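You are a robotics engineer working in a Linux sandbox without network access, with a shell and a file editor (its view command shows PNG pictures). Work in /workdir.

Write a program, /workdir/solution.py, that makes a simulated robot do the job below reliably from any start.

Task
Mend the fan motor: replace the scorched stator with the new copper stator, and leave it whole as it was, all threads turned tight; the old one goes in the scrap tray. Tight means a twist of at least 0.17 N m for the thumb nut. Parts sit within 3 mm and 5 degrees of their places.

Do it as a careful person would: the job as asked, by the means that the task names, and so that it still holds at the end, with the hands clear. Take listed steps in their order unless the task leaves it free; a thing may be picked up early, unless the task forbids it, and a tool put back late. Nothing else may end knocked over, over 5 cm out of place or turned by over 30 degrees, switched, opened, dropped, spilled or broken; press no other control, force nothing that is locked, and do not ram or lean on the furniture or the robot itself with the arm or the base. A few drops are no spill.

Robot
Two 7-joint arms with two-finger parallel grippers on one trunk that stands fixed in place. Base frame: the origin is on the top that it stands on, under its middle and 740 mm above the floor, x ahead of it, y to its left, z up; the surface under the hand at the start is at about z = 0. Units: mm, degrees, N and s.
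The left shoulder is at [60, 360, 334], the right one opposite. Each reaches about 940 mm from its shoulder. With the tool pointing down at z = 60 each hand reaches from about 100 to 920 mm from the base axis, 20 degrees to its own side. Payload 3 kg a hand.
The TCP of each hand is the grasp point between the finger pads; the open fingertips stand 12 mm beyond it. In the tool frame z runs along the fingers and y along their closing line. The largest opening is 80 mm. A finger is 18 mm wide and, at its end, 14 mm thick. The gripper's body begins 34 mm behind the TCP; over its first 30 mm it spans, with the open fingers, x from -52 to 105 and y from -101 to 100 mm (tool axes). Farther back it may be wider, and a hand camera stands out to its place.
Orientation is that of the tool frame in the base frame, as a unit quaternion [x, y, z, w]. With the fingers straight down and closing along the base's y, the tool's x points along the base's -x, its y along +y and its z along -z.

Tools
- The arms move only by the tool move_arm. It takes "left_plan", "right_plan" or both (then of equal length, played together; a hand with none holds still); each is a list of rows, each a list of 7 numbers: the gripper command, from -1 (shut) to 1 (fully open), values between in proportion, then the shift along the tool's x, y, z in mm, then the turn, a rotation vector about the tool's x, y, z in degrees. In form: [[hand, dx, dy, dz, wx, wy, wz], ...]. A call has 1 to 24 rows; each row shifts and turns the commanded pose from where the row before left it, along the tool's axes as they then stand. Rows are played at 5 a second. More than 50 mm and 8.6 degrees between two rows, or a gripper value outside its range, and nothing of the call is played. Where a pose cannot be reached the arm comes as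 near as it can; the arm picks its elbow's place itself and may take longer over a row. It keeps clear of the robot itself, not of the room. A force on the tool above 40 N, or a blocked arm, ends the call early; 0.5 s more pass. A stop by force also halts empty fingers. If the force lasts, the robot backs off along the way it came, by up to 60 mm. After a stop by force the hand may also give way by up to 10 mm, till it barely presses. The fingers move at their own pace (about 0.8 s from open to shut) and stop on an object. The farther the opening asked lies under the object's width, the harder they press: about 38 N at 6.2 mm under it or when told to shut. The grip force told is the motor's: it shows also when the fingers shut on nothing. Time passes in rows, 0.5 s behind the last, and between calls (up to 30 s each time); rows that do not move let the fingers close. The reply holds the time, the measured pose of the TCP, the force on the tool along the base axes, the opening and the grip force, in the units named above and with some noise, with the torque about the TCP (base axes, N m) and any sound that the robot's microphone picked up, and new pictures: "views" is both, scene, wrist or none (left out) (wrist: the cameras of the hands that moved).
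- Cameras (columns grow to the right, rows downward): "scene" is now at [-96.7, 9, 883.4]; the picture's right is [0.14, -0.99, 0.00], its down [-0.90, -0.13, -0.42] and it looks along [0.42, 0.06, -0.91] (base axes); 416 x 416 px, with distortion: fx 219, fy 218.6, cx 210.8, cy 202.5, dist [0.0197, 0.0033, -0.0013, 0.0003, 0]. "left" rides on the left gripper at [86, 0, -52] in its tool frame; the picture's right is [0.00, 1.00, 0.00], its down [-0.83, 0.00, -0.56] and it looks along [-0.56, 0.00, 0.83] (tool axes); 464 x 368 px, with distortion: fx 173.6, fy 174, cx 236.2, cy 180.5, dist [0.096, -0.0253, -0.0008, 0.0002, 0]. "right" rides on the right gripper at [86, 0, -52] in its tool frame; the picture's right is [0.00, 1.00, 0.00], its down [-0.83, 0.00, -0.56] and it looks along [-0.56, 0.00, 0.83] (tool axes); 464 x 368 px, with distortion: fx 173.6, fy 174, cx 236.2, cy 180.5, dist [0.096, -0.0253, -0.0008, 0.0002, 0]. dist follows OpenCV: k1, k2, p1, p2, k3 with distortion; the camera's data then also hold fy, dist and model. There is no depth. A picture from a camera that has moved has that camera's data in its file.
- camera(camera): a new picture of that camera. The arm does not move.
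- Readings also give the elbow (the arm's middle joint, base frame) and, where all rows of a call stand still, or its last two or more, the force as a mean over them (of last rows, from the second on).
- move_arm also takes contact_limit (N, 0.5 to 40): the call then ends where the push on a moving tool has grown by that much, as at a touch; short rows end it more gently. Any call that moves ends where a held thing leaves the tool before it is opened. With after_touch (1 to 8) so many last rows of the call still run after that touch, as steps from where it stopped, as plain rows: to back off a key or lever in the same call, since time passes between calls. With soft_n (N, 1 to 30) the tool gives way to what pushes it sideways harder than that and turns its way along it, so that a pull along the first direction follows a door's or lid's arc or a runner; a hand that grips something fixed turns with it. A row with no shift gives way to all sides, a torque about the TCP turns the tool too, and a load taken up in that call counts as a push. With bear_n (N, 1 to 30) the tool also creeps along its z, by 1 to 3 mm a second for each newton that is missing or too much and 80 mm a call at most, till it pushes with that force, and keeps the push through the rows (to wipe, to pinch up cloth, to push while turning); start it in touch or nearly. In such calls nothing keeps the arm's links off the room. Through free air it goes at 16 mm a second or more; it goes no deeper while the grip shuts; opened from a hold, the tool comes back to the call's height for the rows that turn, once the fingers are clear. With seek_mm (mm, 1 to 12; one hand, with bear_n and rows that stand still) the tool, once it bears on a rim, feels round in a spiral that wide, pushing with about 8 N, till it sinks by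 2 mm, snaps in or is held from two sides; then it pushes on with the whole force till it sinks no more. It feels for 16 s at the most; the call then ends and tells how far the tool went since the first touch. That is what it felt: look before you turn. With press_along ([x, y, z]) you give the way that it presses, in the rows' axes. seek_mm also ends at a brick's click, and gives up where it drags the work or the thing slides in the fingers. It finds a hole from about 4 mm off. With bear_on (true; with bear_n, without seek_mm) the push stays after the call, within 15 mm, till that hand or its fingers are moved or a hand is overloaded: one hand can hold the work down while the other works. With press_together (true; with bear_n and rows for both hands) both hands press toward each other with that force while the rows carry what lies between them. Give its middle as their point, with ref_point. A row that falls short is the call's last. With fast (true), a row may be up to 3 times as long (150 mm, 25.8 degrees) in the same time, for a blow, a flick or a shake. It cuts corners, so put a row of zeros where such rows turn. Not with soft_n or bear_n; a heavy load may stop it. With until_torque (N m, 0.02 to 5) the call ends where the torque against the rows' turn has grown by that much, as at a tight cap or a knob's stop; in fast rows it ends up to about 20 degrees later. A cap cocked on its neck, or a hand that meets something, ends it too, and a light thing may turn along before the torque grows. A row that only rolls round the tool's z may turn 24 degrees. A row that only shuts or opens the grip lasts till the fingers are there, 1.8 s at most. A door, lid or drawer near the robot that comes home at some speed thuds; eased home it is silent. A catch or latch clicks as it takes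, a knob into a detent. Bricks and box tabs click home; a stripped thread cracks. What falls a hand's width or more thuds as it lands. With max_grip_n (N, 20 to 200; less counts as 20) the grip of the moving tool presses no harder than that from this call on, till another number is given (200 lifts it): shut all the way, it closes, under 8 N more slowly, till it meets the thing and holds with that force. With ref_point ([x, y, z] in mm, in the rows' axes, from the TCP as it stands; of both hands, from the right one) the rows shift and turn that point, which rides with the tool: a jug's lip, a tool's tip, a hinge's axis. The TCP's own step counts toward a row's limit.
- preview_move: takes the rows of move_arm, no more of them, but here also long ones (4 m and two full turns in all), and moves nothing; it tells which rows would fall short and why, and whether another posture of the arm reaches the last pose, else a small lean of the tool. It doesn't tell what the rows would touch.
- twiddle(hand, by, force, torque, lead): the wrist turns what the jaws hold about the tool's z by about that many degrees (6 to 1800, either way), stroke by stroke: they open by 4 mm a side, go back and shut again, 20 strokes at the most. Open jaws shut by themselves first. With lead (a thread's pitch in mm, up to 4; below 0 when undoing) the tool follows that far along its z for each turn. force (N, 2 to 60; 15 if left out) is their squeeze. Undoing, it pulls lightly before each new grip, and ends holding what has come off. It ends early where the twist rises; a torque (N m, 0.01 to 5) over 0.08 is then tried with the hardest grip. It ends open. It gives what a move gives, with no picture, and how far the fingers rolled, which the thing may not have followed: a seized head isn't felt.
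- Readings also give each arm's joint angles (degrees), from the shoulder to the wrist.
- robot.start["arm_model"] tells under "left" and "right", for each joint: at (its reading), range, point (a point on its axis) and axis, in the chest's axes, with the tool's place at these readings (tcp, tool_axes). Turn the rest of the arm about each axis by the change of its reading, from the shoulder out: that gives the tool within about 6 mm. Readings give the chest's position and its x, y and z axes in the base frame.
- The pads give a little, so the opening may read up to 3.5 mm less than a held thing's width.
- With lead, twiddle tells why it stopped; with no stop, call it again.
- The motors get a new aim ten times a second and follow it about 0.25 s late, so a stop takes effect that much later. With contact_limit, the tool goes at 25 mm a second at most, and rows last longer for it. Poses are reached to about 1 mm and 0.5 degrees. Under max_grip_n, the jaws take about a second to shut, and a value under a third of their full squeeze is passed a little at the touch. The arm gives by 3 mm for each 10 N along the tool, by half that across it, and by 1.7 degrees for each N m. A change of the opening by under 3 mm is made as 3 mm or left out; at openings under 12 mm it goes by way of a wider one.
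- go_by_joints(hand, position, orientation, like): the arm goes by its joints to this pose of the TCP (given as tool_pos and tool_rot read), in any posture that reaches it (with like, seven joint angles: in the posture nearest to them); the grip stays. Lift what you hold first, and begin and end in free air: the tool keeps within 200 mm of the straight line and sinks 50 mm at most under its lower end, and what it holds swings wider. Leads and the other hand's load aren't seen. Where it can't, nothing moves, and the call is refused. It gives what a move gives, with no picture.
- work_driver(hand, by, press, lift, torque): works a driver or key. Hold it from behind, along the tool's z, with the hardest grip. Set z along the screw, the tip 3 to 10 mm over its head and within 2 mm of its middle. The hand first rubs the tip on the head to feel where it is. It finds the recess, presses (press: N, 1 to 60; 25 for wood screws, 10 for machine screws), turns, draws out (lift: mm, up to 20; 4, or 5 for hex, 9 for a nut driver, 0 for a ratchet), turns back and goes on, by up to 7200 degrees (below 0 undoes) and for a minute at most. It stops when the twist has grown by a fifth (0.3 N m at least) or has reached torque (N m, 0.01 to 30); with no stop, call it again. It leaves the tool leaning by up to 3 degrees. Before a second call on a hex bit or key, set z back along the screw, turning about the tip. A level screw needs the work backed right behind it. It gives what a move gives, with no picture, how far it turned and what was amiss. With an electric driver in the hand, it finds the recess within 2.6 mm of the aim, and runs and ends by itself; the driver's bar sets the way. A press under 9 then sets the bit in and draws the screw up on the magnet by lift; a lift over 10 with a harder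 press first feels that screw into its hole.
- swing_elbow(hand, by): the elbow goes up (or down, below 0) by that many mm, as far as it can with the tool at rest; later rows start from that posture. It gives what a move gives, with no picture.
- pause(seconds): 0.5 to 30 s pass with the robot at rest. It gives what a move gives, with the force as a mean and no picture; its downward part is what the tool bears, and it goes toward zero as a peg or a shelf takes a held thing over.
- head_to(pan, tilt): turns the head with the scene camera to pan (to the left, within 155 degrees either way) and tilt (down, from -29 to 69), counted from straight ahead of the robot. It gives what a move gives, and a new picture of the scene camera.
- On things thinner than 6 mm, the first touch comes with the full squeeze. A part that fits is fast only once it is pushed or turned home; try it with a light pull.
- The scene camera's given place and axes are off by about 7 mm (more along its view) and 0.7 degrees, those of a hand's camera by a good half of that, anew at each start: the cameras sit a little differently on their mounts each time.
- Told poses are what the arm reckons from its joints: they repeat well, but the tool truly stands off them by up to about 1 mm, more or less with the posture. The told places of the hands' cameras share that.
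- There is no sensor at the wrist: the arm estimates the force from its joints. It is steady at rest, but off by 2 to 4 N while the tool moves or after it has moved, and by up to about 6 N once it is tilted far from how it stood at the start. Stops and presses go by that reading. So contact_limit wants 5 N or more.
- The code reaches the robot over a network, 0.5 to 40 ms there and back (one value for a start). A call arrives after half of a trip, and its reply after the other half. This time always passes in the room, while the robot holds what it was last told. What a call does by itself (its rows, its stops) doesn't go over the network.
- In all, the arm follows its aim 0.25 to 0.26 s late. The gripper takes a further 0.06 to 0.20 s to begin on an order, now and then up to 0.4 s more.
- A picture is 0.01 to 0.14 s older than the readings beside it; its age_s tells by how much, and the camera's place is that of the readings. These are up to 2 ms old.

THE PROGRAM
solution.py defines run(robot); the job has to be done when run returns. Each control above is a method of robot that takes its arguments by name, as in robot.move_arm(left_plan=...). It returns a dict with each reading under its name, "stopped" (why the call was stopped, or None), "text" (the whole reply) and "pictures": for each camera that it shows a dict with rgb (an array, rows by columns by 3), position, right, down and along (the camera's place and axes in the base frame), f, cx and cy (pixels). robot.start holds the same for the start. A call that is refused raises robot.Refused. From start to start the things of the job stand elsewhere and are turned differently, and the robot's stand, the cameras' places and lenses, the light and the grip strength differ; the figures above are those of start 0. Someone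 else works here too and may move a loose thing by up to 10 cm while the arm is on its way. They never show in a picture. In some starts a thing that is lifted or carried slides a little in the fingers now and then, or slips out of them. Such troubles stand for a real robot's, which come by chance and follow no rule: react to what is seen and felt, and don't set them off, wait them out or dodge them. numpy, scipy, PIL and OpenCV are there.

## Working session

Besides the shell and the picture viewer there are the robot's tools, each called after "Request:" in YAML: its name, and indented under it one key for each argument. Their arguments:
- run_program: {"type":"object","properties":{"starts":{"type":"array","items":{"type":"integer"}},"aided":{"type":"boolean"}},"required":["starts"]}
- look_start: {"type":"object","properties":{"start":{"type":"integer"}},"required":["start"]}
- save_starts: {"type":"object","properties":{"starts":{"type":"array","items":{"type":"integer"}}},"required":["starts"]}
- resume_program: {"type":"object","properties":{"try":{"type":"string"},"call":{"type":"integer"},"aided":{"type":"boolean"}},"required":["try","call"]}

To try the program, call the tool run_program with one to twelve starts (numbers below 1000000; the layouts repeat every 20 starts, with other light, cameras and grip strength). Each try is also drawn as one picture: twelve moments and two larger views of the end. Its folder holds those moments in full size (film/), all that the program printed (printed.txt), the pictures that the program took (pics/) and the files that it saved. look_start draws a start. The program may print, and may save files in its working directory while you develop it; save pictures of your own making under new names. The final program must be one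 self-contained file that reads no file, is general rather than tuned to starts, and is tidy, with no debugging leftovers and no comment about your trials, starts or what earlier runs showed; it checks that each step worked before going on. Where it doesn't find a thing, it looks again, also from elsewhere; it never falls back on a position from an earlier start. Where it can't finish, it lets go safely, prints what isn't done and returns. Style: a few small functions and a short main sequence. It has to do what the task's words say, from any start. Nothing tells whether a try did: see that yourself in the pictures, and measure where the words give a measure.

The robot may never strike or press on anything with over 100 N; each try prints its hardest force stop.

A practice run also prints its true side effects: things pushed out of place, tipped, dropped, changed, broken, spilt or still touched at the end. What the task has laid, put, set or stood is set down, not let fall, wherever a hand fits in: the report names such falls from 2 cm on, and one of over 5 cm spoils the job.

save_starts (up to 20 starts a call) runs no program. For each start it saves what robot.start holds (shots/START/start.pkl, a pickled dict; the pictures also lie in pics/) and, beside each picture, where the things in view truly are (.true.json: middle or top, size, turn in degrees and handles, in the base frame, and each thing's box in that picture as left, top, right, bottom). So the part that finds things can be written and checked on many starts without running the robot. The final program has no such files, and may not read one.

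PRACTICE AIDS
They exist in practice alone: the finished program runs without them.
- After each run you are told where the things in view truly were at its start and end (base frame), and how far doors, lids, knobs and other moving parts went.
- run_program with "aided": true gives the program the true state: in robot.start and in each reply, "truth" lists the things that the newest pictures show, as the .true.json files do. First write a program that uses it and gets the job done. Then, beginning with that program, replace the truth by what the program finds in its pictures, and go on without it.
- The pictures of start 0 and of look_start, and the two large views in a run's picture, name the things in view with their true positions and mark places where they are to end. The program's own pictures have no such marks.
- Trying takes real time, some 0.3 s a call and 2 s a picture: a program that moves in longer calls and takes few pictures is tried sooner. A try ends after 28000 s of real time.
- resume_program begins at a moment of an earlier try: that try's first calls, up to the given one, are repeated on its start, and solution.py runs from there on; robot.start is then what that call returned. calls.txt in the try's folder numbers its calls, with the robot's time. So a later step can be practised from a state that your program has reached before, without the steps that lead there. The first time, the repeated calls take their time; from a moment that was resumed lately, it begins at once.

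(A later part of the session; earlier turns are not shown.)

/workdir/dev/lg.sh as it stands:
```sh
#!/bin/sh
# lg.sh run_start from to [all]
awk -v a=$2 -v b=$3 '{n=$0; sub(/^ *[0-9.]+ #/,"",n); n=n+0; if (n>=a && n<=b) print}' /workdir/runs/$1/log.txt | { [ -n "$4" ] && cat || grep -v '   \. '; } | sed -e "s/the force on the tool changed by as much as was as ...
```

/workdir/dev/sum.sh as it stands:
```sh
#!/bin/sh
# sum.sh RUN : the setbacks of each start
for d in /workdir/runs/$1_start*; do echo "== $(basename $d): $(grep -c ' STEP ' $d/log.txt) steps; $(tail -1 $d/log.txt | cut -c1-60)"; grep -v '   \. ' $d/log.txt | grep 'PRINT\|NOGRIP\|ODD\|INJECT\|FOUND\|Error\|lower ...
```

Request:
run_program:
  starts: [39,22,33,34,37,24,26,32,25,27,30,36]
  aided: true

```text
start 39: the program ran to its end; ended at 139 s after 83 calls; force stops 0; side effects: none; picture: runs/035_start39/film.png
truly, at the start (base frame, mm): motor base middle [47.0, 167.0, 52.0], turned -19.0 degrees; copper stator middle [144.0, 1.0, 20.0], turned -136.0 degrees; bearing bracket middle [47.0, 167.0, 82.0], turned -19.0 degrees; thumb nut middle [2.0, 183.0, 101.0], turned -19.0 degrees; thumb nut middle [92.0, 152.0, 101.0], turned -19.0 degrees; scorched stator middle [47.0, 167.0, 47.0], turned -19.0 degrees; scrap top [240.0, -120.0, 4.0], turned -90.0 degrees; fan motor leaflet middle [502.0, 158.0, 133.0], turned -88.0 degrees; rotor block middle [310.0, 320.0, 10.0], turned -90.0 degrees
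truly, at the end (base frame, mm): motor base middle [65.0, 135.0, 52.0], turned -26.0 degrees; copper stator middle [144.0, 1.0, 20.0], turned -136.0 degrees; rotor middle [65.0, 135.0, 71.0], turned -26.0 degrees; bearing bracket middle [65.0, 135.0, 82.0], turned -26.0 degrees; thumb nut middle [21.0, 156.0, 101.0], turned -26.0 degrees; thumb nut middle [108.0, 114.0, 101.0], turned -26.0 degrees; scorched stator middle [65.0, 135.0, 47.0], turned -26.0 degrees; rotor block middle [310.0, 320.0, 10.0], turned -90.0 degrees; scrap tray middle [240.0, -120.0, 11.0], turned -90.0 degrees
Trying again: the right hand fell short of [ 22. 156. 220. 164.   0.   0.].
Trying again: the right hand fell short of [ 22. 156. 220. 164.   0.   0.].
Trying again: the right hand fell short of [ 22. 156. 220. 164.   0.   0.].
Giving up: the right hand fell short of [ 22. 156. 220. 164.   0.   0.]. Not done: take a thumb nut off; take a thumb nut off; take the bracket off; stand the rotor in its block; scrap the scorched stator; fit the new stator; fit the rotor; fit the collar; fit the bracket; screw a thumb nut on tight; screw a thumb nut on tight.

start 22: the program ran to its end; ended at 930 s after 594 calls; force stops 0; side effects: none; picture: runs/035_start22/film.png
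truly, at the start (base frame, mm): motor base middle [329.0, 26.0, 52.0], turned -60.0 degrees; copper stator middle [203.0, -127.0, 20.0], turned 124.0 degrees; bearing bracket middle [329.0, 26.0, 82.0], turned -60.0 degrees; thumb nut middle [305.0, 67.0, 101.0], turned -60.0 degrees; thumb nut middle [353.0, -16.0, 101.0], turned -60.0 degrees; scorched stator middle [329.0, 26.0, 47.0], turned -60.0 degrees; scrap top [240.0, -270.0, 4.0], turned -90.0 degrees; fan motor leaflet middle [526.0, -65.0, 133.0], turned -87.0 degrees; rotor block middle [310.0, 170.0, 10.0], turned -90.0 degrees
truly, at the end (base frame, mm): motor base middle [295.0, 44.0, 52.0], turned -61.0 degrees; copper stator middle [296.0, 44.0, 47.0], turned -151.0 degrees; rotor middle [295.0, 44.0, 71.0], turned -76.0 degrees; bearing bracket middle [296.0, 44.0, 82.0], turned -61.0 degrees; thumb nut middle [272.0, 86.0, 101.0], turned 81.0 degrees; thumb nut middle [318.0, 2.0, 101.0], turned -111.0 degrees; scorched stator middle [239.0, -270.0, 24.0], turned -31.0 degrees; scrap top [240.0, -270.0, 4.0], turned -90.0 degrees

start 33: the program ran to its end; ended at 917 s after 577 calls; force stops 0; side effects: none; picture: runs/035_start33/film.png
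truly, at the start (base frame, mm): motor base middle [247.0, 114.0, 52.0], turned -148.0 degrees; copper stator middle [142.0, -125.0, 20.0], turned -147.0 degrees; bearing bracket middle [247.0, 114.0, 82.0], turned -148.0 degrees; thumb nut middle [287.0, 140.0, 101.0], turned -148.0 degrees; thumb nut middle [206.0, 89.0, 101.0], turned -148.0 degrees; scorched stator middle [247.0, 114.0, 47.0], turned -148.0 degrees; scrap top [296.0, -106.0, 4.0], turned 174.0 degrees; fan motor leaflet middle [570.0, 83.0, 133.0], turned -78.0 degrees; rotor block middle [360.0, 270.0, 10.0], turned -90.0 degrees; scrap tray middle [296.0, -106.0, 11.0], turned 174.0 degrees
truly, at the end (base frame, mm): motor base middle [247.0, 114.0, 52.0], turned -147.0 degrees; copper stator middle [247.0, 115.0, 47.0], turned -147.0 degrees; rotor middle [247.0, 114.0, 71.0], turned -148.0 degrees; bearing bracket middle [247.0, 115.0, 82.0], turned -147.0 degrees; thumb nut middle [287.0, 140.0, 101.0], turned -143.0 degrees; thumb nut middle [206.0, 88.0, 101.0], turned 106.0 degrees; scorched stator middle [295.0, -107.0, 24.0], turned -141.0 degrees; scrap top [296.0, -106.0, 4.0], turned 174.0 degrees

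start 34: the program ran to its end; ended at 914 s after 581 calls; force stops 0; side effects: none; picture: runs/035_start34/film.png
truly, at the start (base frame, mm): motor base middle [154.0, 110.0, 52.0], turned -64.0 degrees; copper stator middle [295.0, -182.0, 20.0], turned 55.0 degrees; bearing bracket middle [154.0, 110.0, 82.0], turned -64.0 degrees; thumb nut middle [134.0, 153.0, 101.0], turned -64.0 degrees; thumb nut middle [175.0, 67.0, 101.0], turned -64.0 degrees; scorched stator middle [154.0, 110.0, 47.0], turned -64.0 degrees; scrap top [149.0, -122.0, 4.0], turned -115.0 degrees; fan motor leaflet middle [554.0, 96.0, 133.0], turned -89.0 degrees; rotor block middle [360.0, 170.0, 10.0], turned -90.0 degrees
truly, at the end (base frame, mm): motor base middle [154.0, 110.0, 52.0], turned -66.0 degrees; copper stator middle [154.0, 110.0, 47.0], turned 23.0 degrees; rotor middle [154.0, 109.0, 71.0], turned -67.0 degrees; bearing bracket middle [154.0, 109.0, 82.0], turned -67.0 degrees; thumb nut middle [135.0, 154.0, 101.0], turned -135.0 degrees; thumb nut middle [173.0, 66.0, 101.0], turned -137.0 degrees; scorched stator middle [150.0, -123.0, 24.0], turned -69.0 degrees; scrap top [149.0, -122.0, 4.0], turned -115.0 degrees

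start 37: the program ran to its end; ended at 990 s after 660 calls; force stops 0; side effects: none; picture: runs/035_start37/film.png
truly, at the start (base frame, mm): motor base middle [317.0, 25.0, 52.0], turned -149.0 degrees; copper stator middle [161.0, -116.0, 20.0], turned -32.0 degrees; bearing bracket middle [317.0, 25.0, 82.0], turned -149.0 degrees; thumb nut middle [358.0, 50.0, 101.0], turned -149.0 degrees; thumb nut middle [276.0, 0.0, 101.0], turned -149.0 degrees; scorched stator middle [317.0, 25.0, 47.0], turned -149.0 degrees; scrap top [290.0, -170.0, 4.0], turned -90.0 degrees; fan motor leaflet middle [588.0, 162.0, 133.0], turned -97.0 degrees; primary coil middle [340.0, -405.0, 14.0], turned -90.0 degrees; rotor block middle [360.0, 270.0, 10.0], turned -90.0 degrees; scrap tray middle [290.0, -170.0, 11.0], turned -90.0 degrees; iron yoke middle [430.0, -540.0, 12.0], turned -90.0 degrees; fibre spacer middle [342.0, -498.0, 20.0], turned -90.0 degrees; primary coil middle [250.0, -405.0, 14.0], turned -90.0 degrees
truly, at the end (base frame, mm): motor base middle [319.0, 24.0, 52.0], turned -148.0 degrees; copper stator middle [318.0, 25.0, 47.0], turned 32.0 degrees; rotor middle [318.0, 25.0, 71.0], turned -148.0 degrees; bearing bracket middle [318.0, 25.0, 82.0], turned -148.0 degrees; thumb nut middle [359.0, 50.0, 101.0], turned 162.0 degrees; thumb nut middle [278.0, -1.0, 101.0], turned 19.0 degrees; scorched stator middle [291.0, -170.0, 24.0], turned -150.0 degrees; scrap top [290.0, -170.0, 4.0], turned -90.0 degrees

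start 24: the program ran to its end; ended at 846 s after 525 calls; force stops 0; side effects: none; picture: runs/035_start24/film.png
truly, at the start (base frame, mm): motor base middle [350.0, 82.0, 52.0], turned -113.0 degrees; copper stator middle [195.0, 81.0, 20.0], turned -16.0 degrees; bearing bracket middle [350.0, 82.0, 82.0], turned -113.0 degrees; thumb nut middle [369.0, 126.0, 101.0], turned -113.0 degrees; thumb nut middle [331.0, 38.0, 101.0], turned -113.0 degrees; scorched stator middle [350.0, 82.0, 47.0], turned -113.0 degrees; scrap top [187.0, -114.0, 4.0], turned 146.0 degrees; fan motor leaflet middle [556.0, 171.0, 133.0], turned -87.0 degrees; rotor block middle [360.0, 270.0, 10.0], turned -90.0 degrees; primary coil middle [340.0, -405.0, 14.0], turned -90.0 degrees
truly, at the end (base frame, mm): motor base middle [352.0, 80.0, 52.0], turned -114.0 degrees; copper stator middle [352.0, 79.0, 47.0], turned -24.0 degrees; rotor middle [352.0, 80.0, 71.0], turned -114.0 degrees; bearing bracket middle [352.0, 79.0, 82.0], turned -114.0 degrees; thumb nut middle [371.0, 124.0, 101.0], turned 73.0 degrees; thumb nut middle [332.0, 36.0, 101.0], turned -177.0 degrees; scorched stator middle [188.0, -113.0, 24.0], turned -109.0 degrees; scrap top [187.0, -114.0, 4.0], turned 146.0 degrees

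start 26: the program ran to its end; ended at 1299 s after 685 calls; force stops 0; side effects: none; picture: runs/035_start26/film.png
truly, at the start (base frame, mm): motor base middle [321.0, 120.0, 52.0], turned -59.0 degrees; copper stator middle [328.0, -43.0, 20.0], turned 142.0 degrees; bearing bracket middle [321.0, 120.0, 82.0], turned -59.0 degrees; thumb nut middle [346.0, 78.0, 101.0], turned -59.0 degrees; scorched stator middle [321.0, 120.0, 47.0], turned -59.0 degrees; scrap top [290.0, -170.0, 4.0], turned -90.0 degrees; fan motor leaflet middle [579.0, 121.0, 133.0], turned -90.0 degrees; rotor block middle [360.0, 270.0, 10.0], turned -90.0 degrees; scrap tray middle [290.0, -170.0, 11.0], turned -90.0 degrees
truly, at the end (base frame, mm): motor base middle [320.0, 119.0, 52.0], turned -57.0 degrees; copper stator middle [321.0, 119.0, 47.0], turned -148.0 degrees; rotor middle [321.0, 119.0, 71.0], turned -58.0 degrees; thrust collar middle [320.0, 119.0, 82.0], turned -58.0 degrees; bearing bracket middle [321.0, 119.0, 82.0], turned -57.0 degrees; thumb nut middle [294.0, 160.0, 101.0], turned -8.0 degrees; thumb nut middle [346.0, 79.0, 101.0], turned -148.0 degrees; scorched stator middle [288.0, -172.0, 24.0], turned -105.0 degrees; scrap top [289.0, -170.0, 4.0], turned -90.0 degrees
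Trying again: the thumb nut slipped out of the fingers.
Trying again: the thumb nut slipped out of the fingers.
Trying again: the thumb nut slipped out of the fingers.

start 32: the program ran to its end; ended at 840 s after 511 calls; force stops 1, the hardest at 40 N; side effects: none; picture: runs/035_start32/film.png
truly, at the start (base frame, mm): motor base middle [357.0, 27.0, 52.0], turned -81.0 degrees; copper stator middle [137.0, 230.0, 20.0], turned -144.0 degrees; bearing bracket middle [357.0, 27.0, 82.0], turned -81.0 degrees; scorched stator middle [357.0, 27.0, 47.0], turned -81.0 degrees; scrap top [290.0, -170.0, 4.0], turned -90.0 degrees; fan motor leaflet middle [614.0, 145.0, 133.0], turned -92.0 degrees; rotor block middle [360.0, 270.0, 10.0], turned -90.0 degrees; primary coil middle [340.0, -405.0, 14.0], turned -90.0 degrees; scrap tray middle [290.0, -170.0, 11.0], turned -90.0 degrees; fibre spacer middle [342.0, -498.0, 20.0], turned -90.0 degrees; primary coil middle [250.0, -405.0, 14.0], turned -90.0 degrees; iron yoke middle [430.0, -540.0, 12.0], turned -90.0 degrees; fibre spacer middle [258.0, -498.0, 20.0], turned -90.0 degrees; spacer board middle [300.0, -540.0, 9.0], turned -90.0 degrees; fibre spacer middle [342.0, -582.0, 20.0], turned -90.0 degrees
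truly, at the end (base frame, mm): motor base middle [358.0, 28.0, 52.0], turned -83.0 degrees; copper stator middle [358.0, 28.0, 47.0], turned -173.0 degrees; bearing bracket middle [359.0, 27.0, 82.0], turned -83.0 degrees; thumb nut middle [353.0, 75.0, 101.0], turned -67.0 degrees; thumb nut middle [364.0, -20.0, 101.0], turned 110.0 degrees; scorched stator middle [292.0, -170.0, 24.0], turned -75.0 degrees; scrap top [290.0, -170.0, 4.0], turned -90.0 degrees

start 25: the program ran to its end; ended at 1472 s after 881 calls; force stops 0; side effects: none; picture: runs/035_start25/film.png
truly, at the start (base frame, mm): motor base middle [150.0, 51.0, 52.0], turned -80.0 degrees; copper stator middle [298.0, -19.0, 20.0], turned 18.0 degrees; bearing bracket middle [150.0, 51.0, 82.0], turned -80.0 degrees; thumb nut middle [141.0, 98.0, 101.0], turned -80.0 degrees; thumb nut middle [158.0, 3.0, 101.0], turned -80.0 degrees; scorched stator middle [150.0, 51.0, 47.0], turned -80.0 degrees; scrap top [290.0, -170.0, 4.0], turned -90.0 degrees; fan motor leaflet middle [579.0, 51.0, 133.0], turned -91.0 degrees; scrap tray middle [290.0, -170.0, 11.0], turned -90.0 degrees; primary coil middle [340.0, -405.0, 14.0], turned -90.0 degrees; rotor block middle [360.0, 270.0, 10.0], turned -90.0 degrees; primary coil middle [250.0, -405.0, 14.0], turned -90.0 degrees; fibre spacer middle [342.0, -498.0, 20.0], turned -90.0 degrees
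truly, at the end (base frame, mm): motor base middle [144.0, 45.0, 52.0], turned -81.0 degrees; copper stator middle [144.0, 45.0, 47.0], turned 9.0 degrees; rotor middle [144.0, 45.0, 71.0], turned -81.0 degrees; bearing bracket middle [144.0, 45.0, 82.0], turned -81.0 degrees; thumb nut middle [136.0, 92.0, 101.0], turned -149.0 degrees; thumb nut middle [152.0, -3.0, 101.0], turned -135.0 degrees; scorched stator middle [290.0, -172.0, 24.0], turned -75.0 degrees; scrap top [290.0, -170.0, 4.0], turned -90.0 degrees
Trying again: the thumb nut slipped out of the fingers.
Trying again: the bracket slipped out of the fingers.
Trying again: the thumb nut has not run down its thread.

start 27: the program ran to its end; ended at 965 s after 595 calls; force stops 0; side effects: none; picture: runs/035_start27/film.png
truly, at the start (base frame, mm): motor base middle [188.0, 138.0, 52.0], turned -115.0 degrees; copper stator middle [295.0, -67.0, 20.0], turned -169.0 degrees; bearing bracket middle [188.0, 138.0, 82.0], turned -115.0 degrees; thumb nut middle [208.0, 182.0, 101.0], turned -115.0 degrees; thumb nut middle [168.0, 95.0, 101.0], turned -115.0 degrees; scorched stator middle [188.0, 138.0, 47.0], turned -115.0 degrees; scrap top [152.0, -163.0, 4.0], turned -132.0 degrees; fan motor leaflet middle [570.0, -41.0, 133.0], turned -99.0 degrees; rotor block middle [360.0, 170.0, 10.0], turned -90.0 degrees
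truly, at the end (base frame, mm): motor base middle [189.0, 137.0, 52.0], turned -116.0 degrees; copper stator middle [188.0, 137.0, 47.0], turned 154.0 degrees; rotor middle [188.0, 137.0, 71.0], turned -116.0 degrees; bearing bracket middle [188.0, 137.0, 82.0], turned -116.0 degrees; thumb nut middle [210.0, 180.0, 101.0], turned 155.0 degrees; thumb nut middle [167.0, 94.0, 101.0], turned -90.0 degrees; scorched stator middle [153.0, -163.0, 24.0], turned -116.0 degrees; scrap top [152.0, -163.0, 4.0], turned -132.0 degrees
Trying again: the thumb nut slipped out of the fingers.

start 30: the program ran to its end; ended at 812 s after 513 calls; force stops 0; side effects: none; picture: runs/035_start30/film.png
truly, at the start (base frame, mm): motor base middle [166.0, 67.0, 52.0], turned -113.0 degrees; copper stator middle [324.0, 27.0, 20.0], turned -29.0 degrees; bearing bracket middle [166.0, 67.0, 82.0], turned -113.0 degrees; scorched stator middle [166.0, 67.0, 47.0], turned -113.0 degrees; scrap top [290.0, -170.0, 4.0], turned -90.0 degrees; fan motor leaflet middle [542.0, 160.0, 133.0], turned -100.0 degrees; scrap tray middle [290.0, -170.0, 11.0], turned -90.0 degrees; rotor block middle [360.0, 270.0, 10.0], turned -90.0 degrees; primary coil middle [340.0, -405.0, 14.0], turned -90.0 degrees
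truly, at the end (base frame, mm): motor base middle [164.0, 67.0, 52.0], turned -114.0 degrees; copper stator middle [163.0, 66.0, 47.0], turned -24.0 degrees; rotor middle [164.0, 66.0, 71.0], turned -114.0 degrees; bearing bracket middle [163.0, 67.0, 82.0], turned -114.0 degrees; thumb nut middle [183.0, 110.0, 101.0], turned -18.0 degrees; thumb nut middle [145.0, 23.0, 101.0], turned 117.0 degrees; scorched stator middle [288.0, -171.0, 24.0], turned -120.0 degrees; scrap top [290.0, -170.0, 4.0], turned -90.0 degrees

start 36: the program ran to its end; ended at 1167 s after 628 calls; force stops 0; side effects: none; picture: runs/035_start36/film.png
truly, at the start (base frame, mm): motor base middle [372.0, 55.0, 52.0], turned -39.0 degrees; copper stator middle [136.0, 179.0, 20.0], turned 169.0 degrees; rotor middle [372.0, 55.0, 71.0], turned -39.0 degrees; bearing bracket middle [372.0, 55.0, 82.0], turned -39.0 degrees; thumb nut middle [335.0, 86.0, 101.0], turned -39.0 degrees; thumb nut middle [409.0, 25.0, 101.0], turned -39.0 degrees; scorched stator middle [372.0, 55.0, 47.0], turned -39.0 degrees; scrap top [186.0, 35.0, 4.0], turned 144.0 degrees; fan motor leaflet middle [602.0, 175.0, 133.0], turned -85.0 degrees; rotor block middle [360.0, 270.0, 10.0], turned -90.0 degrees; primary coil middle [340.0, -405.0, 14.0], turned -90.0 degrees
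truly, at the end (base frame, mm): motor base middle [368.0, 62.0, 52.0], turned -40.0 degrees; copper stator middle [368.0, 61.0, 47.0], turned -130.0 degrees; rotor middle [368.0, 62.0, 71.0], turned -26.0 degrees; bearing bracket middle [369.0, 62.0, 82.0], turned -40.0 degrees; thumb nut middle [331.0, 93.0, 101.0], turned -25.0 degrees; thumb nut middle [405.0, 31.0, 101.0], turned 53.0 degrees; scorched stator middle [187.0, 35.0, 24.0], turned -35.0 degrees; scrap top [186.0, 35.0, 4.0], turned 144.0 degrees
Trying again: the fingers did not close on the thumb nut.
Trying again: the thumb nut slipped out of the fingers.
Trying again: the thumb nut is not where it was.
```

```bash
cd /workdir && dev/lg.sh 035_start39 50 83 all | cut -c1-230; echo; grep -n -i 'force on the tool\|stopped\|blocked' runs/035_start32/log.txt | grep -v 'changed by as much' | cut -c1-330
```

```text
 101.2 #50 r move 23 [277.7 -74.8 150.1 39.7 0.0 0.0] o 80.0 F [-1.2 -0.8 0.5] Tz 0.19 q [47 -11 6 163 2 27 11] 
 102.0 #51 r move 1 pic [277.7 -74.7 150.3 39.8 -0.1 -0.0] o 80.0 F [-1.3 -0.9 0.4] Tz 0.19 q [47 -11 6 163 2 27 11] 
 102.0 #51 spot scrap tray True [0.72 0.9 ] [ 240.6 -119.4 -1.3 -90. ] err [ 0.6 0.6 -1.3] yaw -0.0 tilt 0
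 104.5 #53 r move 1 [277.7 -74.7 150.2 39.8 -0.1 -0.0] o 42.1 F [-1.2 -0.9 0.7] Tz 0.19 q [47 -11 6 163 2 27 11] 
 109.9 #54 r move 24 [47.2 166.8 150.2 41.0 0.1 -0.1] o 42.1 F [-0.5 -2.3 -0.7] Tz -0.05 q [69 13 21 131 -8 35 56] 
 110.6 #55 r move 1 [47.1 167.1 157.7 41.0 0.1 0.0] o 42.1 F [-1.2 -1.3 0.3] Tz -0.14 q [68 13 22 131 -8 36 56] 
 111.3 #56 r move 1 pic [47.1 167.3 157.6 41.0 0.1 0.0] o 42.1 F [-1.2 -1.2 0.4] Tz -0.15 q [69 13 22 131 -8 36 56] 
 111.3 #56 spot motor True [0.67] [ 47.6 168.4 -0.4 -18.8] err [ 0.6 1.4 -0.4] yaw 0.2 tilt 0
 112.2 #57 r move 1 [47.6 167.9 143.0 41.5 -0.2 -0.1] o 42.1 F [-0.8 -1.6 1.1] Tz -0.11 q [69 14 21 131 -9 34 56] 
 114.5 #58 r move 9 cl [47.4 168.5 108.0 41.5 -0.3 0.0] o 42.1 F [-1.3 -1.2 1.2] Tz 0.13 q [70 19 19 131 -13 30 59] 
 115.2 #59 r move 1 pic [47.6 168.4 108.2 41.5 -0.3 0.0] o 42.1 F [-1.5 -1.3 1.2] Tz 0.13 q [70 19 19 131 -13 30 59] 
 115.2 #59 spot motor True [0.64] [ 47.6 168.7 -0.6 -18.7] err [ 0.6 1.7 -0.6] yaw 0.3 tilt 0
 116.2 #60 r move 1 [47.8 168.5 106.9 41.5 -0.2 -0.1] o 42.1 F [-0.9 -0.6 1.1] Tz 0.16 q [70 19 19 131 -13 30 59] 
 117.3 #61 r move 1 grip [48.0 168.3 106.9 41.5 -0.3 0.0] o 24.6 F [0.9 -2.8 0.7] Tz 0.15 q [70 19 19 131 -13 30 59] 
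 122.1 #62 r move 19 [65.3 135.5 108.6 41.4 -0.1 -0.0] o 23.7 F [-6.3 -0.6 1.8] Tz -0.2 q [46 19 40 137 -26 30 66] 
 123.6 #63 r move 1 [65.3 135.5 108.6 41.4 -0.1 -0.0] o 41.9 F [-1.4 -0.7 -0.1] Tz -0.12 q [46 19 40 137 -26 30 66] 
 124.9 #64 r move 4 [66.9 134.2 152.0 41.4 -0.1 -0.0] o 41.9 F [0.3 -0.9 0.3] Tz -0.1 q [40 12 47 138 -16 34 59] 
 125.7 #65 r move 1 pic [66.6 134.3 151.9 41.5 -0.1 -0.1] o 41.9 F [0.2 -0.9 0.3] Tz -0.08 q [41 12 47 138 -16 34 59] 
 125.7 #65 spot motor True [0.63] [ 65. 135.7 -0.4 -25.5] err [-0. 0.7 -0.4] yaw 0.5 tilt 0
 125.7 #65 STEP take_off ['thumb nut'] cpu 12
 125.7 #65 range [164. 239.]
 126.9 #67 r move 1 [66.6 134.3 151.8 41.4 -0.1 -0.0] o 33.8 F [0.1 -0.9 0.5] Tz -0.09 q [41 12 47 138 -16 34 59] 
 131.2 #68 r move 19 [22.4 156.8 159.5 164.1 0.4 -0.2] o 33.8 F [-0.8 -1.7 0.5] Tz -0.17 q [26 27 66 131 -38 43 -43] 
 132.2 #69 r move 2 [22.2 156.4 198.5 164.3 0.1 -0.0] o 33.8 F [-1.1 -1.6 0.2] Tz -0.21 q [19 23 75 131 -32 47 -47] ['right hand out of reach approached as far as the arm can: row 2 (row 2: 
 132.9 #71 r move 1 [22.3 156.5 198.5 164.3 0.0 0.1] o 33.8 F [-1.2 -1.7 0.3] Tz -0.2 q [19 23 75 131 -32 47 -47] ['right hand out of reach approached as far as the arm can: row 1 (row 1: th
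 132.9 #71 PRINT Trying again: the right hand fell short of [ 22. 156. 220. 164. 0. 0.].
 133.6 #72 r move 1 [22.3 156.5 198.6 164.3 0.1 0.1] o 33.8 F [-1.1 -1.4 0.1] Tz -0.2 q [19 23 75 131 -32 47 -47] ['right hand out of reach approached as far as the arm can: row 1 (row 1: th
 134.3 #74 r move 1 [22.3 156.5 198.5 164.3 0.1 0.1] o 33.8 F [-1.0 -1.6 0.2] Tz -0.21 q [19 23 75 131 -32 47 -47] ['right hand out of reach approached as far as the arm can: row 1 (row 1: t
 134.3 #74 PRINT Trying again: the right hand fell short of [ 22. 156. 220. 164. 0. 0.].
 135.0 #75 r move 1 [22.3 156.5 198.5 164.3 0.1 0.1] o 33.8 F [-1.1 -1.5 0.2] Tz -0.21 q [19 23 75 131 -32 47 -47] ['right hand out of reach approached as far as the arm can: row 1 (row 1: t
 135.7 #77 r move 1 [22.3 156.5 198.6 164.3 0.1 0.1] o 33.8 F [-1.0 -1.6 0.2] Tz -0.2 q [19 23 75 131 -32 47 -47] ['right hand out of reach approached as far as the arm can: row 1 (row 1: th
 135.7 #77 PRINT Trying again: the right hand fell short of [ 22. 156. 220. 164. 0. 0.].
 136.4 #78 r move 1 [22.3 156.5 198.6 164.3 0.1 0.1] o 33.8 F [-1.1 -1.7 0.2] Tz -0.2 q [19 23 75 131 -32 47 -47] ['right hand out of reach approached as far as the arm can: row 1 (row 1: th
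 137.2 #80 r move 1 [22.3 156.5 198.5 164.3 0.1 0.1] o 33.8 F [-1.1 -1.6 0.1] Tz -0.19 q [19 23 75 131 -32 47 -47] ['right hand out of reach approached as far as the arm can: row 1 (row 1: t
 137.2 #80 PRINT Giving up: the right hand fell short of [ 22. 156. 220. 164. 0. 0.]. Not done: take a thumb nut off; take a thumb nut off; take the bracket off; stand the rotor in its block
 137.9 #81 r move 1 [22.3 156.5 198.6 164.3 0.1 0.1] o 33.8 F [-1.1 -1.6 0.2] Tz -0.2 q [19 23 75 131 -32 47 -47] ['right hand out of reach approached as far as the arm can: row 1 (row 1: th
 138.6 #83 r move 1 [22.3 156.5 198.5 164.3 0.1 0.1] o 33.8 F [-1.0 -1.6 0.1] Tz -0.2 q [19 23 75 131 -32 47 -47] ['right hand out of reach approached as far as the arm can: row 1 (row 1: th
 138.6 #83 END cpu 12

195: 323.6 #171    . r move 10 {'until_torque': 0.22} [365.4, -18.8, 117.4, 33.6, 0.1, 0.0] o 23.0 F [-2.7, 0.7, 0.4] Tz 0.05 q [43, 8, 4, 145, -1, 25, 15] ['stopped in row 4 (right hand): the torque grew by the amount asked; the commanded pose is now the measured one']
201: 329.8 #177    . r move 10 {'until_torque': 0.22} [364.9, -19.2, 116.2, -16.3, 0.0, 0.0] o 23.0 F [-1.3, -0.4, -1.4] Tz -0.07 q [48, 8, 0, 145, 0, 25, 64] ['stopped in row 2 (right hand): the torque grew by the amount asked; the commanded pose is now the measured one']
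335: 491.3 #287    . r move 4 {'bear_n': 10, 'seek_mm': 4} [358.7, 18.2, 53.3, 97.4, 0.1, -0.1] o 55.9 F [-0.2, 0.7, -3.7] Tz 0.11 q [59, 21, -6, 139, 7, 18, -50] ['the right tool went since the first touch: [-1.5, -1.3, -3.4]', 'stopped in row 4 (right hand): the force on the tool passed its limit at 40 N (the readings are from
488: 688.6 #417    . r move 10 {'until_torque': 0.22} [352.8, 76.4, 109.8, 55.1, -0.1, 0.1] o 21.4 F [-0.2, 0.0, -0.2] Tz -0.13 q [79, 19, -22, 132, 14, 30, -9] ['stopped in row 9 (right hand): the torque grew by the amount asked; the commanded pose is now the measured one']
493: 694.4 #422    . r move 1 {'until_torque': 0.22} [352.5, 76.0, 109.6, -140.8, 0.1, 0.0] o 22.1 F [0.7, -0.4, -1.8] Tz 0.19 q [49, 17, 6, 132, -3, 29, -160] ['stopped in row 1 (right hand): the torque grew by the amount asked; the commanded pose is now the measured one']
580: 821.6 #500    . r move 10 {'until_torque': 0.22} [363.7, -20.1, 108.9, 50.3, 0.1, 0.0] o 21.4 F [0.0, -0.5, -0.2] Tz -0.12 q [56, 9, -7, 145, 3, 24, -4] ['stopped in row 8 (right hand): the torque grew by the amount asked; the commanded pose is now the measured one']
585: 827.5 #505    . r move 1 {'until_torque': 0.22} [363.9, -19.7, 110.1, -150.6, -0.0, 0.1] o 22.8 F [-0.1, 1.2, -0.7] Tz 0.15 q [34, 9, 12, 145, -5, 24, -157] ['stopped in row 1 (right hand): the torque grew by the amount asked; the commanded pose is now the measured one']
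```

```bash
cd /workdir && dev/lg.sh 035_start32 262 296 all | cut -c1-200; sed -n '69,72p' runs/035_start39/calls.txt | cut -c1-400; grep '#69 ' runs/035_start39/log.txt | cut -c130-400
```

```text
 449.2 #262 r move 1 pic [292.9 -178.3 76.8 104.8 0.1 0.1] o 67.9 F [-0.4 0.5 -0.8] Tz 0.05 q [15 -2 24 173 5 8 -70] 
 449.2 #262 spot scrap tray True [0.73] [ 292.2 -169.7 0.9 -90.7] err [2.2 0.3 0.9] yaw -0.7 tilt 0
 449.2 #262 STEP fit ['new stator' 'motor' 27.0 180] cpu 25
 450.4 #264 r move 1 [292.9 -178.3 76.7 105.2 0.1 0.1] o 77.7 F [-0.5 0.5 -1.0] Tz -0.07 q [15 -1 24 173 5 8 -70] 
 452.0 #265 r move 4 [292.5 -178.8 150.1 105.1 0.1 0.1] o 77.7 F [-1.1 -0.4 -1.8] Tz -0.05 q [12 -25 34 173 28 31 -86] 
 457.3 #266 r move 24 [179.6 123.0 149.4 121.1 0.1 0.1] o 77.7 F [-1.0 -0.6 -1.1] Tz 0.01 q [20 16 54 137 -22 35 -29] 
 460.1 #267 r move 11 [142.7 223.1 76.1 126.6 0.2 0.3] o 77.7 F [0.3 0.5 -1.1] Tz 0.06 q [42 38 39 115 -39 39 -19] 
 461.6 #268 r move 5 [142.5 222.5 219.7 126.6 0.0 0.0] o 77.7 F [-0.9 0.7 -0.5] Tz 0.11 q [30 23 54 116 -24 52 -28] 
 463.8 #269 r go_b 0 {'hand': 'right'} [143.0 223.4 219.6 126.7 0.1 0.1] o 77.7 F [0.2 0.4 -1.3] Tz 0.15 q [79 14 2 116 -1 48 -44] 
 465.6 #270 r move 6 [144.3 222.6 77.3 126.3 0.0 0.0] o 77.7 F [-0.6 2.0 0.1] Tz 0.16 q [79 29 1 118 -1 31 -43] 
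 466.3 #271 r move 1 pic [144.1 222.4 77.4 126.3 -0.1 -0.1] o 77.7 F [-0.5 2.0 -0.1] Tz 0.15 q [79 29 1 118 -1 31 -43] 
 466.3 #271 spot new stator True [0.51] [ 137.6 230.6 -0.6 -143.5] err [ 0.6 0.6 -0.6] yaw 0.5 tilt 0
 467.1 #272 r move 1 [143.8 222.3 61.5 126.3 0.0 0.0] o 77.7 F [0.4 0.3 0.8] Tz -0.03 q [79 31 1 118 -2 30 -43] 
 469.5 #273 r move 9 cl [143.9 222.8 26.1 126.3 -0.1 -0.1] o 77.7 F [-0.3 -0.1 0.7] Tz 0.07 q [79 36 1 116 -2 26 -42] 
 470.2 #274 r move 1 pic [143.8 222.7 26.2 126.3 -0.1 -0.1] o 77.7 F [-0.3 -0.2 0.7] Tz 0.08 q [79 36 1 116 -2 26 -42] 
 470.2 #274 spot new stator True [0.64] [ 137.3 230.9 -0.6 -143.6] err [ 0.3 0.9 -0.6] yaw 0.4 tilt 0
 471.0 #275 r move 1 [143.9 222.7 26.2 126.3 -0.1 -0.1] o 77.7 F [-0.4 -0.2 0.7] Tz 0.08 q [79 36 1 116 -2 26 -42] 
 472.7 #276 r move 1 grip [143.7 222.6 26.1 126.3 -0.0 -0.3] o 55.9 F [-0.6 0.2 0.4] Tz 0.04 q [79 36 1 116 -2 26 -42] 
 473.4 #277 r move 1 pic [143.7 222.6 26.1 126.3 -0.0 -0.3] o 55.9 F [-0.7 0.1 0.4] Tz 0.04 q [79 36 1 116 -2 26 -42] 
 473.4 #277 inhand new stator fit 0.63 seen [ 10.7 -0.3 -26.8 -0. -0.1 -0. ] kept [ 10.5 0. -26.7 0. 0. 0. ] err [-0.5 1.1 -0.6] yaw 0.3 tilt 0
 474.4 #278 r move 2 [143.0 222.4 37.5 126.3 0.1 -0.1] o 55.9 F [-1.2 -0.1 -4.1] Tz 0.06 q [79 34 2 117 -2 27 -42] 
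 475.5 #280 r move 1 [143.5 222.8 47.6 126.3 0.1 -0.1] o 55.9 F [0.3 0.3 -3.4] Tz 0.09 q [79 33 2 117 -2 28 -42] 
 480.9 #281 r move 24 [355.5 53.8 143.1 97.9 0.1 0.1] o 55.9 F [-1.0 0.7 -4.4] Tz 0.05 q [60 11 -5 135 2 33 -44] 
 481.6 #282 r move 1 pic [355.4 54.0 143.1 98.0 0.1 0.1] o 55.9 F [-1.1 0.8 -4.3] Tz 0.05 q [60 11 -5 135 2 33 -45] 
 481.6 #282 spot motor True [0.77] [358.7 29.2 0.3 -81.9] err [0.7 1.2 0.3] yaw 0.1 tilt 0
 482.5 #283 r move 1 pic [355.4 54.0 143.1 98.0 0.1 0.1] o 55.9 F [-1.0 0.7 -4.3] Tz 0.06 q [60 11 -5 135 2 33 -45] 
 482.5 #283 inhand new stator fit 0.66 seen [ 10.9 -0.2 -26.7 0. 0. 0. ] kept [ 10.5 0. -26.7 0. 0. 0. ] err [-0.1 0.4 -0.6] yaw 0.0 tilt 0
 484.9 #284 r move 9 [360.3 18.9 80.7 98.0 0.1 0.1] o 55.9 F [-0.2 0.6 -3.6] Tz -0.13 q [60 17 -7 140 6 22 -50] 
 488.4 #285 r move 17 cl [360.4 19.3 57.1 98.0 0.1 0.1] o 55.9 F [0.2 0.3 -2.4] Tz 0.11 q [59 21 -6 139 6 19 -51] ["stopped in row 15: TOUCH
 489.5 #286 r move 5 cl [360.3 19.2 57.0 98.0 -0.0 0.2] o 55.9 F [0.1 1.0 -3.4] Tz 0.06 q [59 21 -6 139 6 19 -51] ["stopped in row 3: TOUCH
 491.3 #287 r move 4 {'bear_n': 10 'seek_mm': 4} [358.7 18.2 53.3 97.4 0.1 -0.1] o 55.9 F [-0.2 0.7 -3.7] Tz 0.11 q [59 21 -6 139 7 18 -50] ['the right tool went since the first touch: [-1.5
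 492.5 #288 r move 3 cl [358.7 18.2 53.3 97.4 -0.1 -0.1] o 55.9 F [0.5 0.7 -3.6] Tz 0.05 q [59 21 -6 139 6 18 -50] ["stopped in row 3: TOUCH
 493.6 #289 r move 3 cl [358.8 18.2 53.3 97.4 -0.1 -0.1] o 55.9 F [0.6 1.5 -3.5] Tz 0.19 q [59 21 -6 139 6 18 -50] ["stopped in row 3: TOUCH
 493.6 #289 lower True [-1.3 -0.6 -0.7 -0.7 -0.1 -0.1]
 494.5 #290 r move 1 [358.8 18.3 53.4 97.4 -0.1 -0.1] o 67.9 F [0.3 1.4 -1.4] Tz 0.18 q [59 21 -6 139 6 18 -50] 
 495.7 #291 r move 3 [358.7 18.3 98.0 97.4 -0.1 -0.1] o 67.9 F [0.2 1.2 -1.4] Tz 0.06 q [59 14 -7 140 4 24 -48] 
 496.4 #292 r move 1 pic [359.1 17.9 98.3 97.4 -0.1 -0.1] o 67.9 F [0.3 1.2 -1.3] Tz 0.08 q [59 14 -7 140 4 24 -48] 
 496.4 #292 spot motor True [0.63] [358.1 29.4 0.7 -82.4] err [0.1 1.4 0.7] yaw -0.4 tilt 0
 496.4 #292 STEP fit ['rotor' 'motor' 18.0 0] cpu 26
 497.9 #294 r move 1 [359.0 17.9 98.2 97.4 -0.1 -0.1] o 29.9 F [0.3 1.2 -1.2] Tz 0.09 q [59 14 -7 140 4 24 -48] 
 499.1 #295 r move 3 [358.9 17.7 150.1 97.4 -0.1 -0.1] o 29.9 F [-0.2 0.5 -1.6] Tz 0.03 q [59 6 -8 141 1 32 -46] 
 503.6 #296 r move 20 [360.5 271.1 137.6 89.8 0.4 -0.2] o 29.9 F [0.1 0.9 0.4] Tz 0.03 q [67 39 -3 90 2 50 -26] 
69 133.6 s move_arm
70 134.3 s move_arm
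71 135.0 s move_arm
72 135.7 s move_arm
 -47] ['right hand out of reach, approached as far as the arm can: row 2 (row 2: the arm would meet the other arm; short by 21.0 mm and 0.0 degrees)']
```

```bash
cd /workdir && N=30 dev/sum.sh 035 | cut -c1-170; for d in runs/035_start*; do echo $d $(grep -c 'seek_mm' $d/log.txt) $(grep ' lower ' $d/log.txt | sed -e 's/.*lower True//' -e 's/  */ /g' | awk '{printf "%s", $0}' | cut -c1-10); done
```

```text
== 035_start22: 12 steps;  930.5 #594 END cpu 48
== 035_start24: 12 steps;  846.0 #525 END cpu 33
== 035_start25: 12 steps; 1472.1 #881 END cpu 173
 311.3 #183 ! the thumb nut slipped out of the fingers.
 346.9 #198 FOUND thumb nut None [21 100 5] tilt 0 fit 0.90 err [-0.8 0.2 -1.7] yaw 0 tilt 0
 598.9 #348 ! the bracket slipped out of the fingers.
 675.3 #374 FOUND bracket None [-14 196 24] tilt 0 fit 0.79 err [-0.6 -0.6 -0.4] yaw -0 tilt 0
 719.6 #384 ODD thumb nut 23 [290 83 19 210 10 -0] o 23.2 rest 0
 754.1 #405 FOUND thumb nut None [98 124 5] tilt 0 fit 0.91 err [-0.8 0.2 -1.8] yaw 0 tilt 0
1291.2 #768 ! the thumb nut has not run down its thread.
== 035_start26: 12 steps; 1299.2 #685 END cpu 264
 301.8 #174 ! the thumb nut slipped out of the fingers.
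 344.1 #191 FOUND thumb nut None [28 -7 106] tilt 90 fit 0.65 err [ 0.4 0.4 -0.2] yaw 0 tilt 90
 389.6 #199 ODD thumb nut 23 [331 92 116 -41 -30 -1] o 21.4 rest 21
 427.9 #221 FOUND thumb nut None [309 -49 6] tilt 0 fit 0.93 err [-0.5 0.1 -1.2] yaw 0 tilt 0
 477.9 #237 ! the thumb nut slipped out of the fingers.
 607.3 #288 FOUND thumb nut None [142 -184 6] tilt 180 fit 0.83 err [-0.1 0.5 -0.4] yaw 0 tilt 180
 662.8 #299 ODD thumb nut 23 [238 -95 15 111 -20 -0] o 21.4 rest 111
 675.6 #307 ! the thumb nut slipped out of the fingers.
 758.5 #334 FOUND thumb nut None [259 -107 6] tilt 0 fit 0.92 err [-0.3 0.8 -1.4] yaw 0 tilt 0
== 035_start27: 12 steps;  965.0 #595 END cpu 77
 179.3 #98 ! the thumb nut slipped out of the fingers.
 223.7 #118 FOUND thumb nut None [-31 145 5] tilt 0 fit 0.84 err [-0.1 -0.5 -0.9] yaw 0 tilt 0
== 035_start30: 12 steps;  811.9 #513 END cpu 25
== 035_start32: 12 steps;  839.8 #511 END cpu 37
== 035_start33: 12 steps;  917.1 #577 END cpu 37
== 035_start34: 12 steps;  914.1 #581 END cpu 35
== 035_start36: 12 steps; 1166.6 #628 END cpu 250
 185.4 #97 ! the fingers did not close on the thumb nut.
 229.2 #115 FOUND thumb nut None [-32 4 105] tilt 89 fit 0.60 err [-0. 1.3 -1. ] yaw 0 tilt 90
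 229.2 #115 NOGRIP thumb nut
 267.7 #122 ODD thumb nut 23 [345 85 112 165 -0 0] o 13.7 rest 0
 303.9 #143 FOUND thumb nut None [92 -130 10] tilt 90 fit 0.74 err [ 0.3 1. -0.4] yaw 0 tilt 90
 345.1 #150 ODD thumb nut 23 [353 -105 17 45 -20 -0] o 21.4 rest 15
 350.6 #156 ! the thumb nut slipped out of the fingers.
 389.2 #173 FOUND thumb nut None [79 -132 6] tilt 0 fit 0.91 err [-0.3 0.7 -1.4] yaw 0 tilt 0
 424.9 #178 ! the thumb nut is not where it was.
 503.6 #203 FOUND thumb nut None [139 -105 6] tilt 0 fit 0.91 err [ 0.9 0.9 -1.3] yaw 0 tilt 0
== 035_start37: 12 steps;  990.0 #660 END cpu 38
== 035_start39: 2 steps;  138.6 #83 END cpu 12
 132.9 #71 ! the right hand fell short of [ 22. 156. 220. 164. 0. 0.].
 134.3 #74 ! the right hand fell short of [ 22. 156. 220. 164. 0. 0.].
 135.7 #77 ! the right hand fell short of [ 22. 156. 220. 164. 0. 0.].
 137.2 #80 PRINT Giving up: the right hand fell short of [ 22. 156. 220. 164. 0. 0.]. 
runs/035_start22 0 [ 0.3 0.5
runs/035_start24 0 [ 0.3 0.1
runs/035_start25 0 [ 0.1 -0.
runs/035_start26 0 [ 0.1 0.4
runs/035_start27 0 [0. 0.1 0
runs/035_start30 0 [ 0. 0.5
runs/035_start32 1 [ 0.3 0.2
runs/035_start33 0 [ 0.2 0.5
runs/035_start34 0 [ 0. -0.2
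runs/035_start36 2 [ 0. 0.5
runs/035_start37 0 [-0.2 -0.
runs/035_start39 0
```

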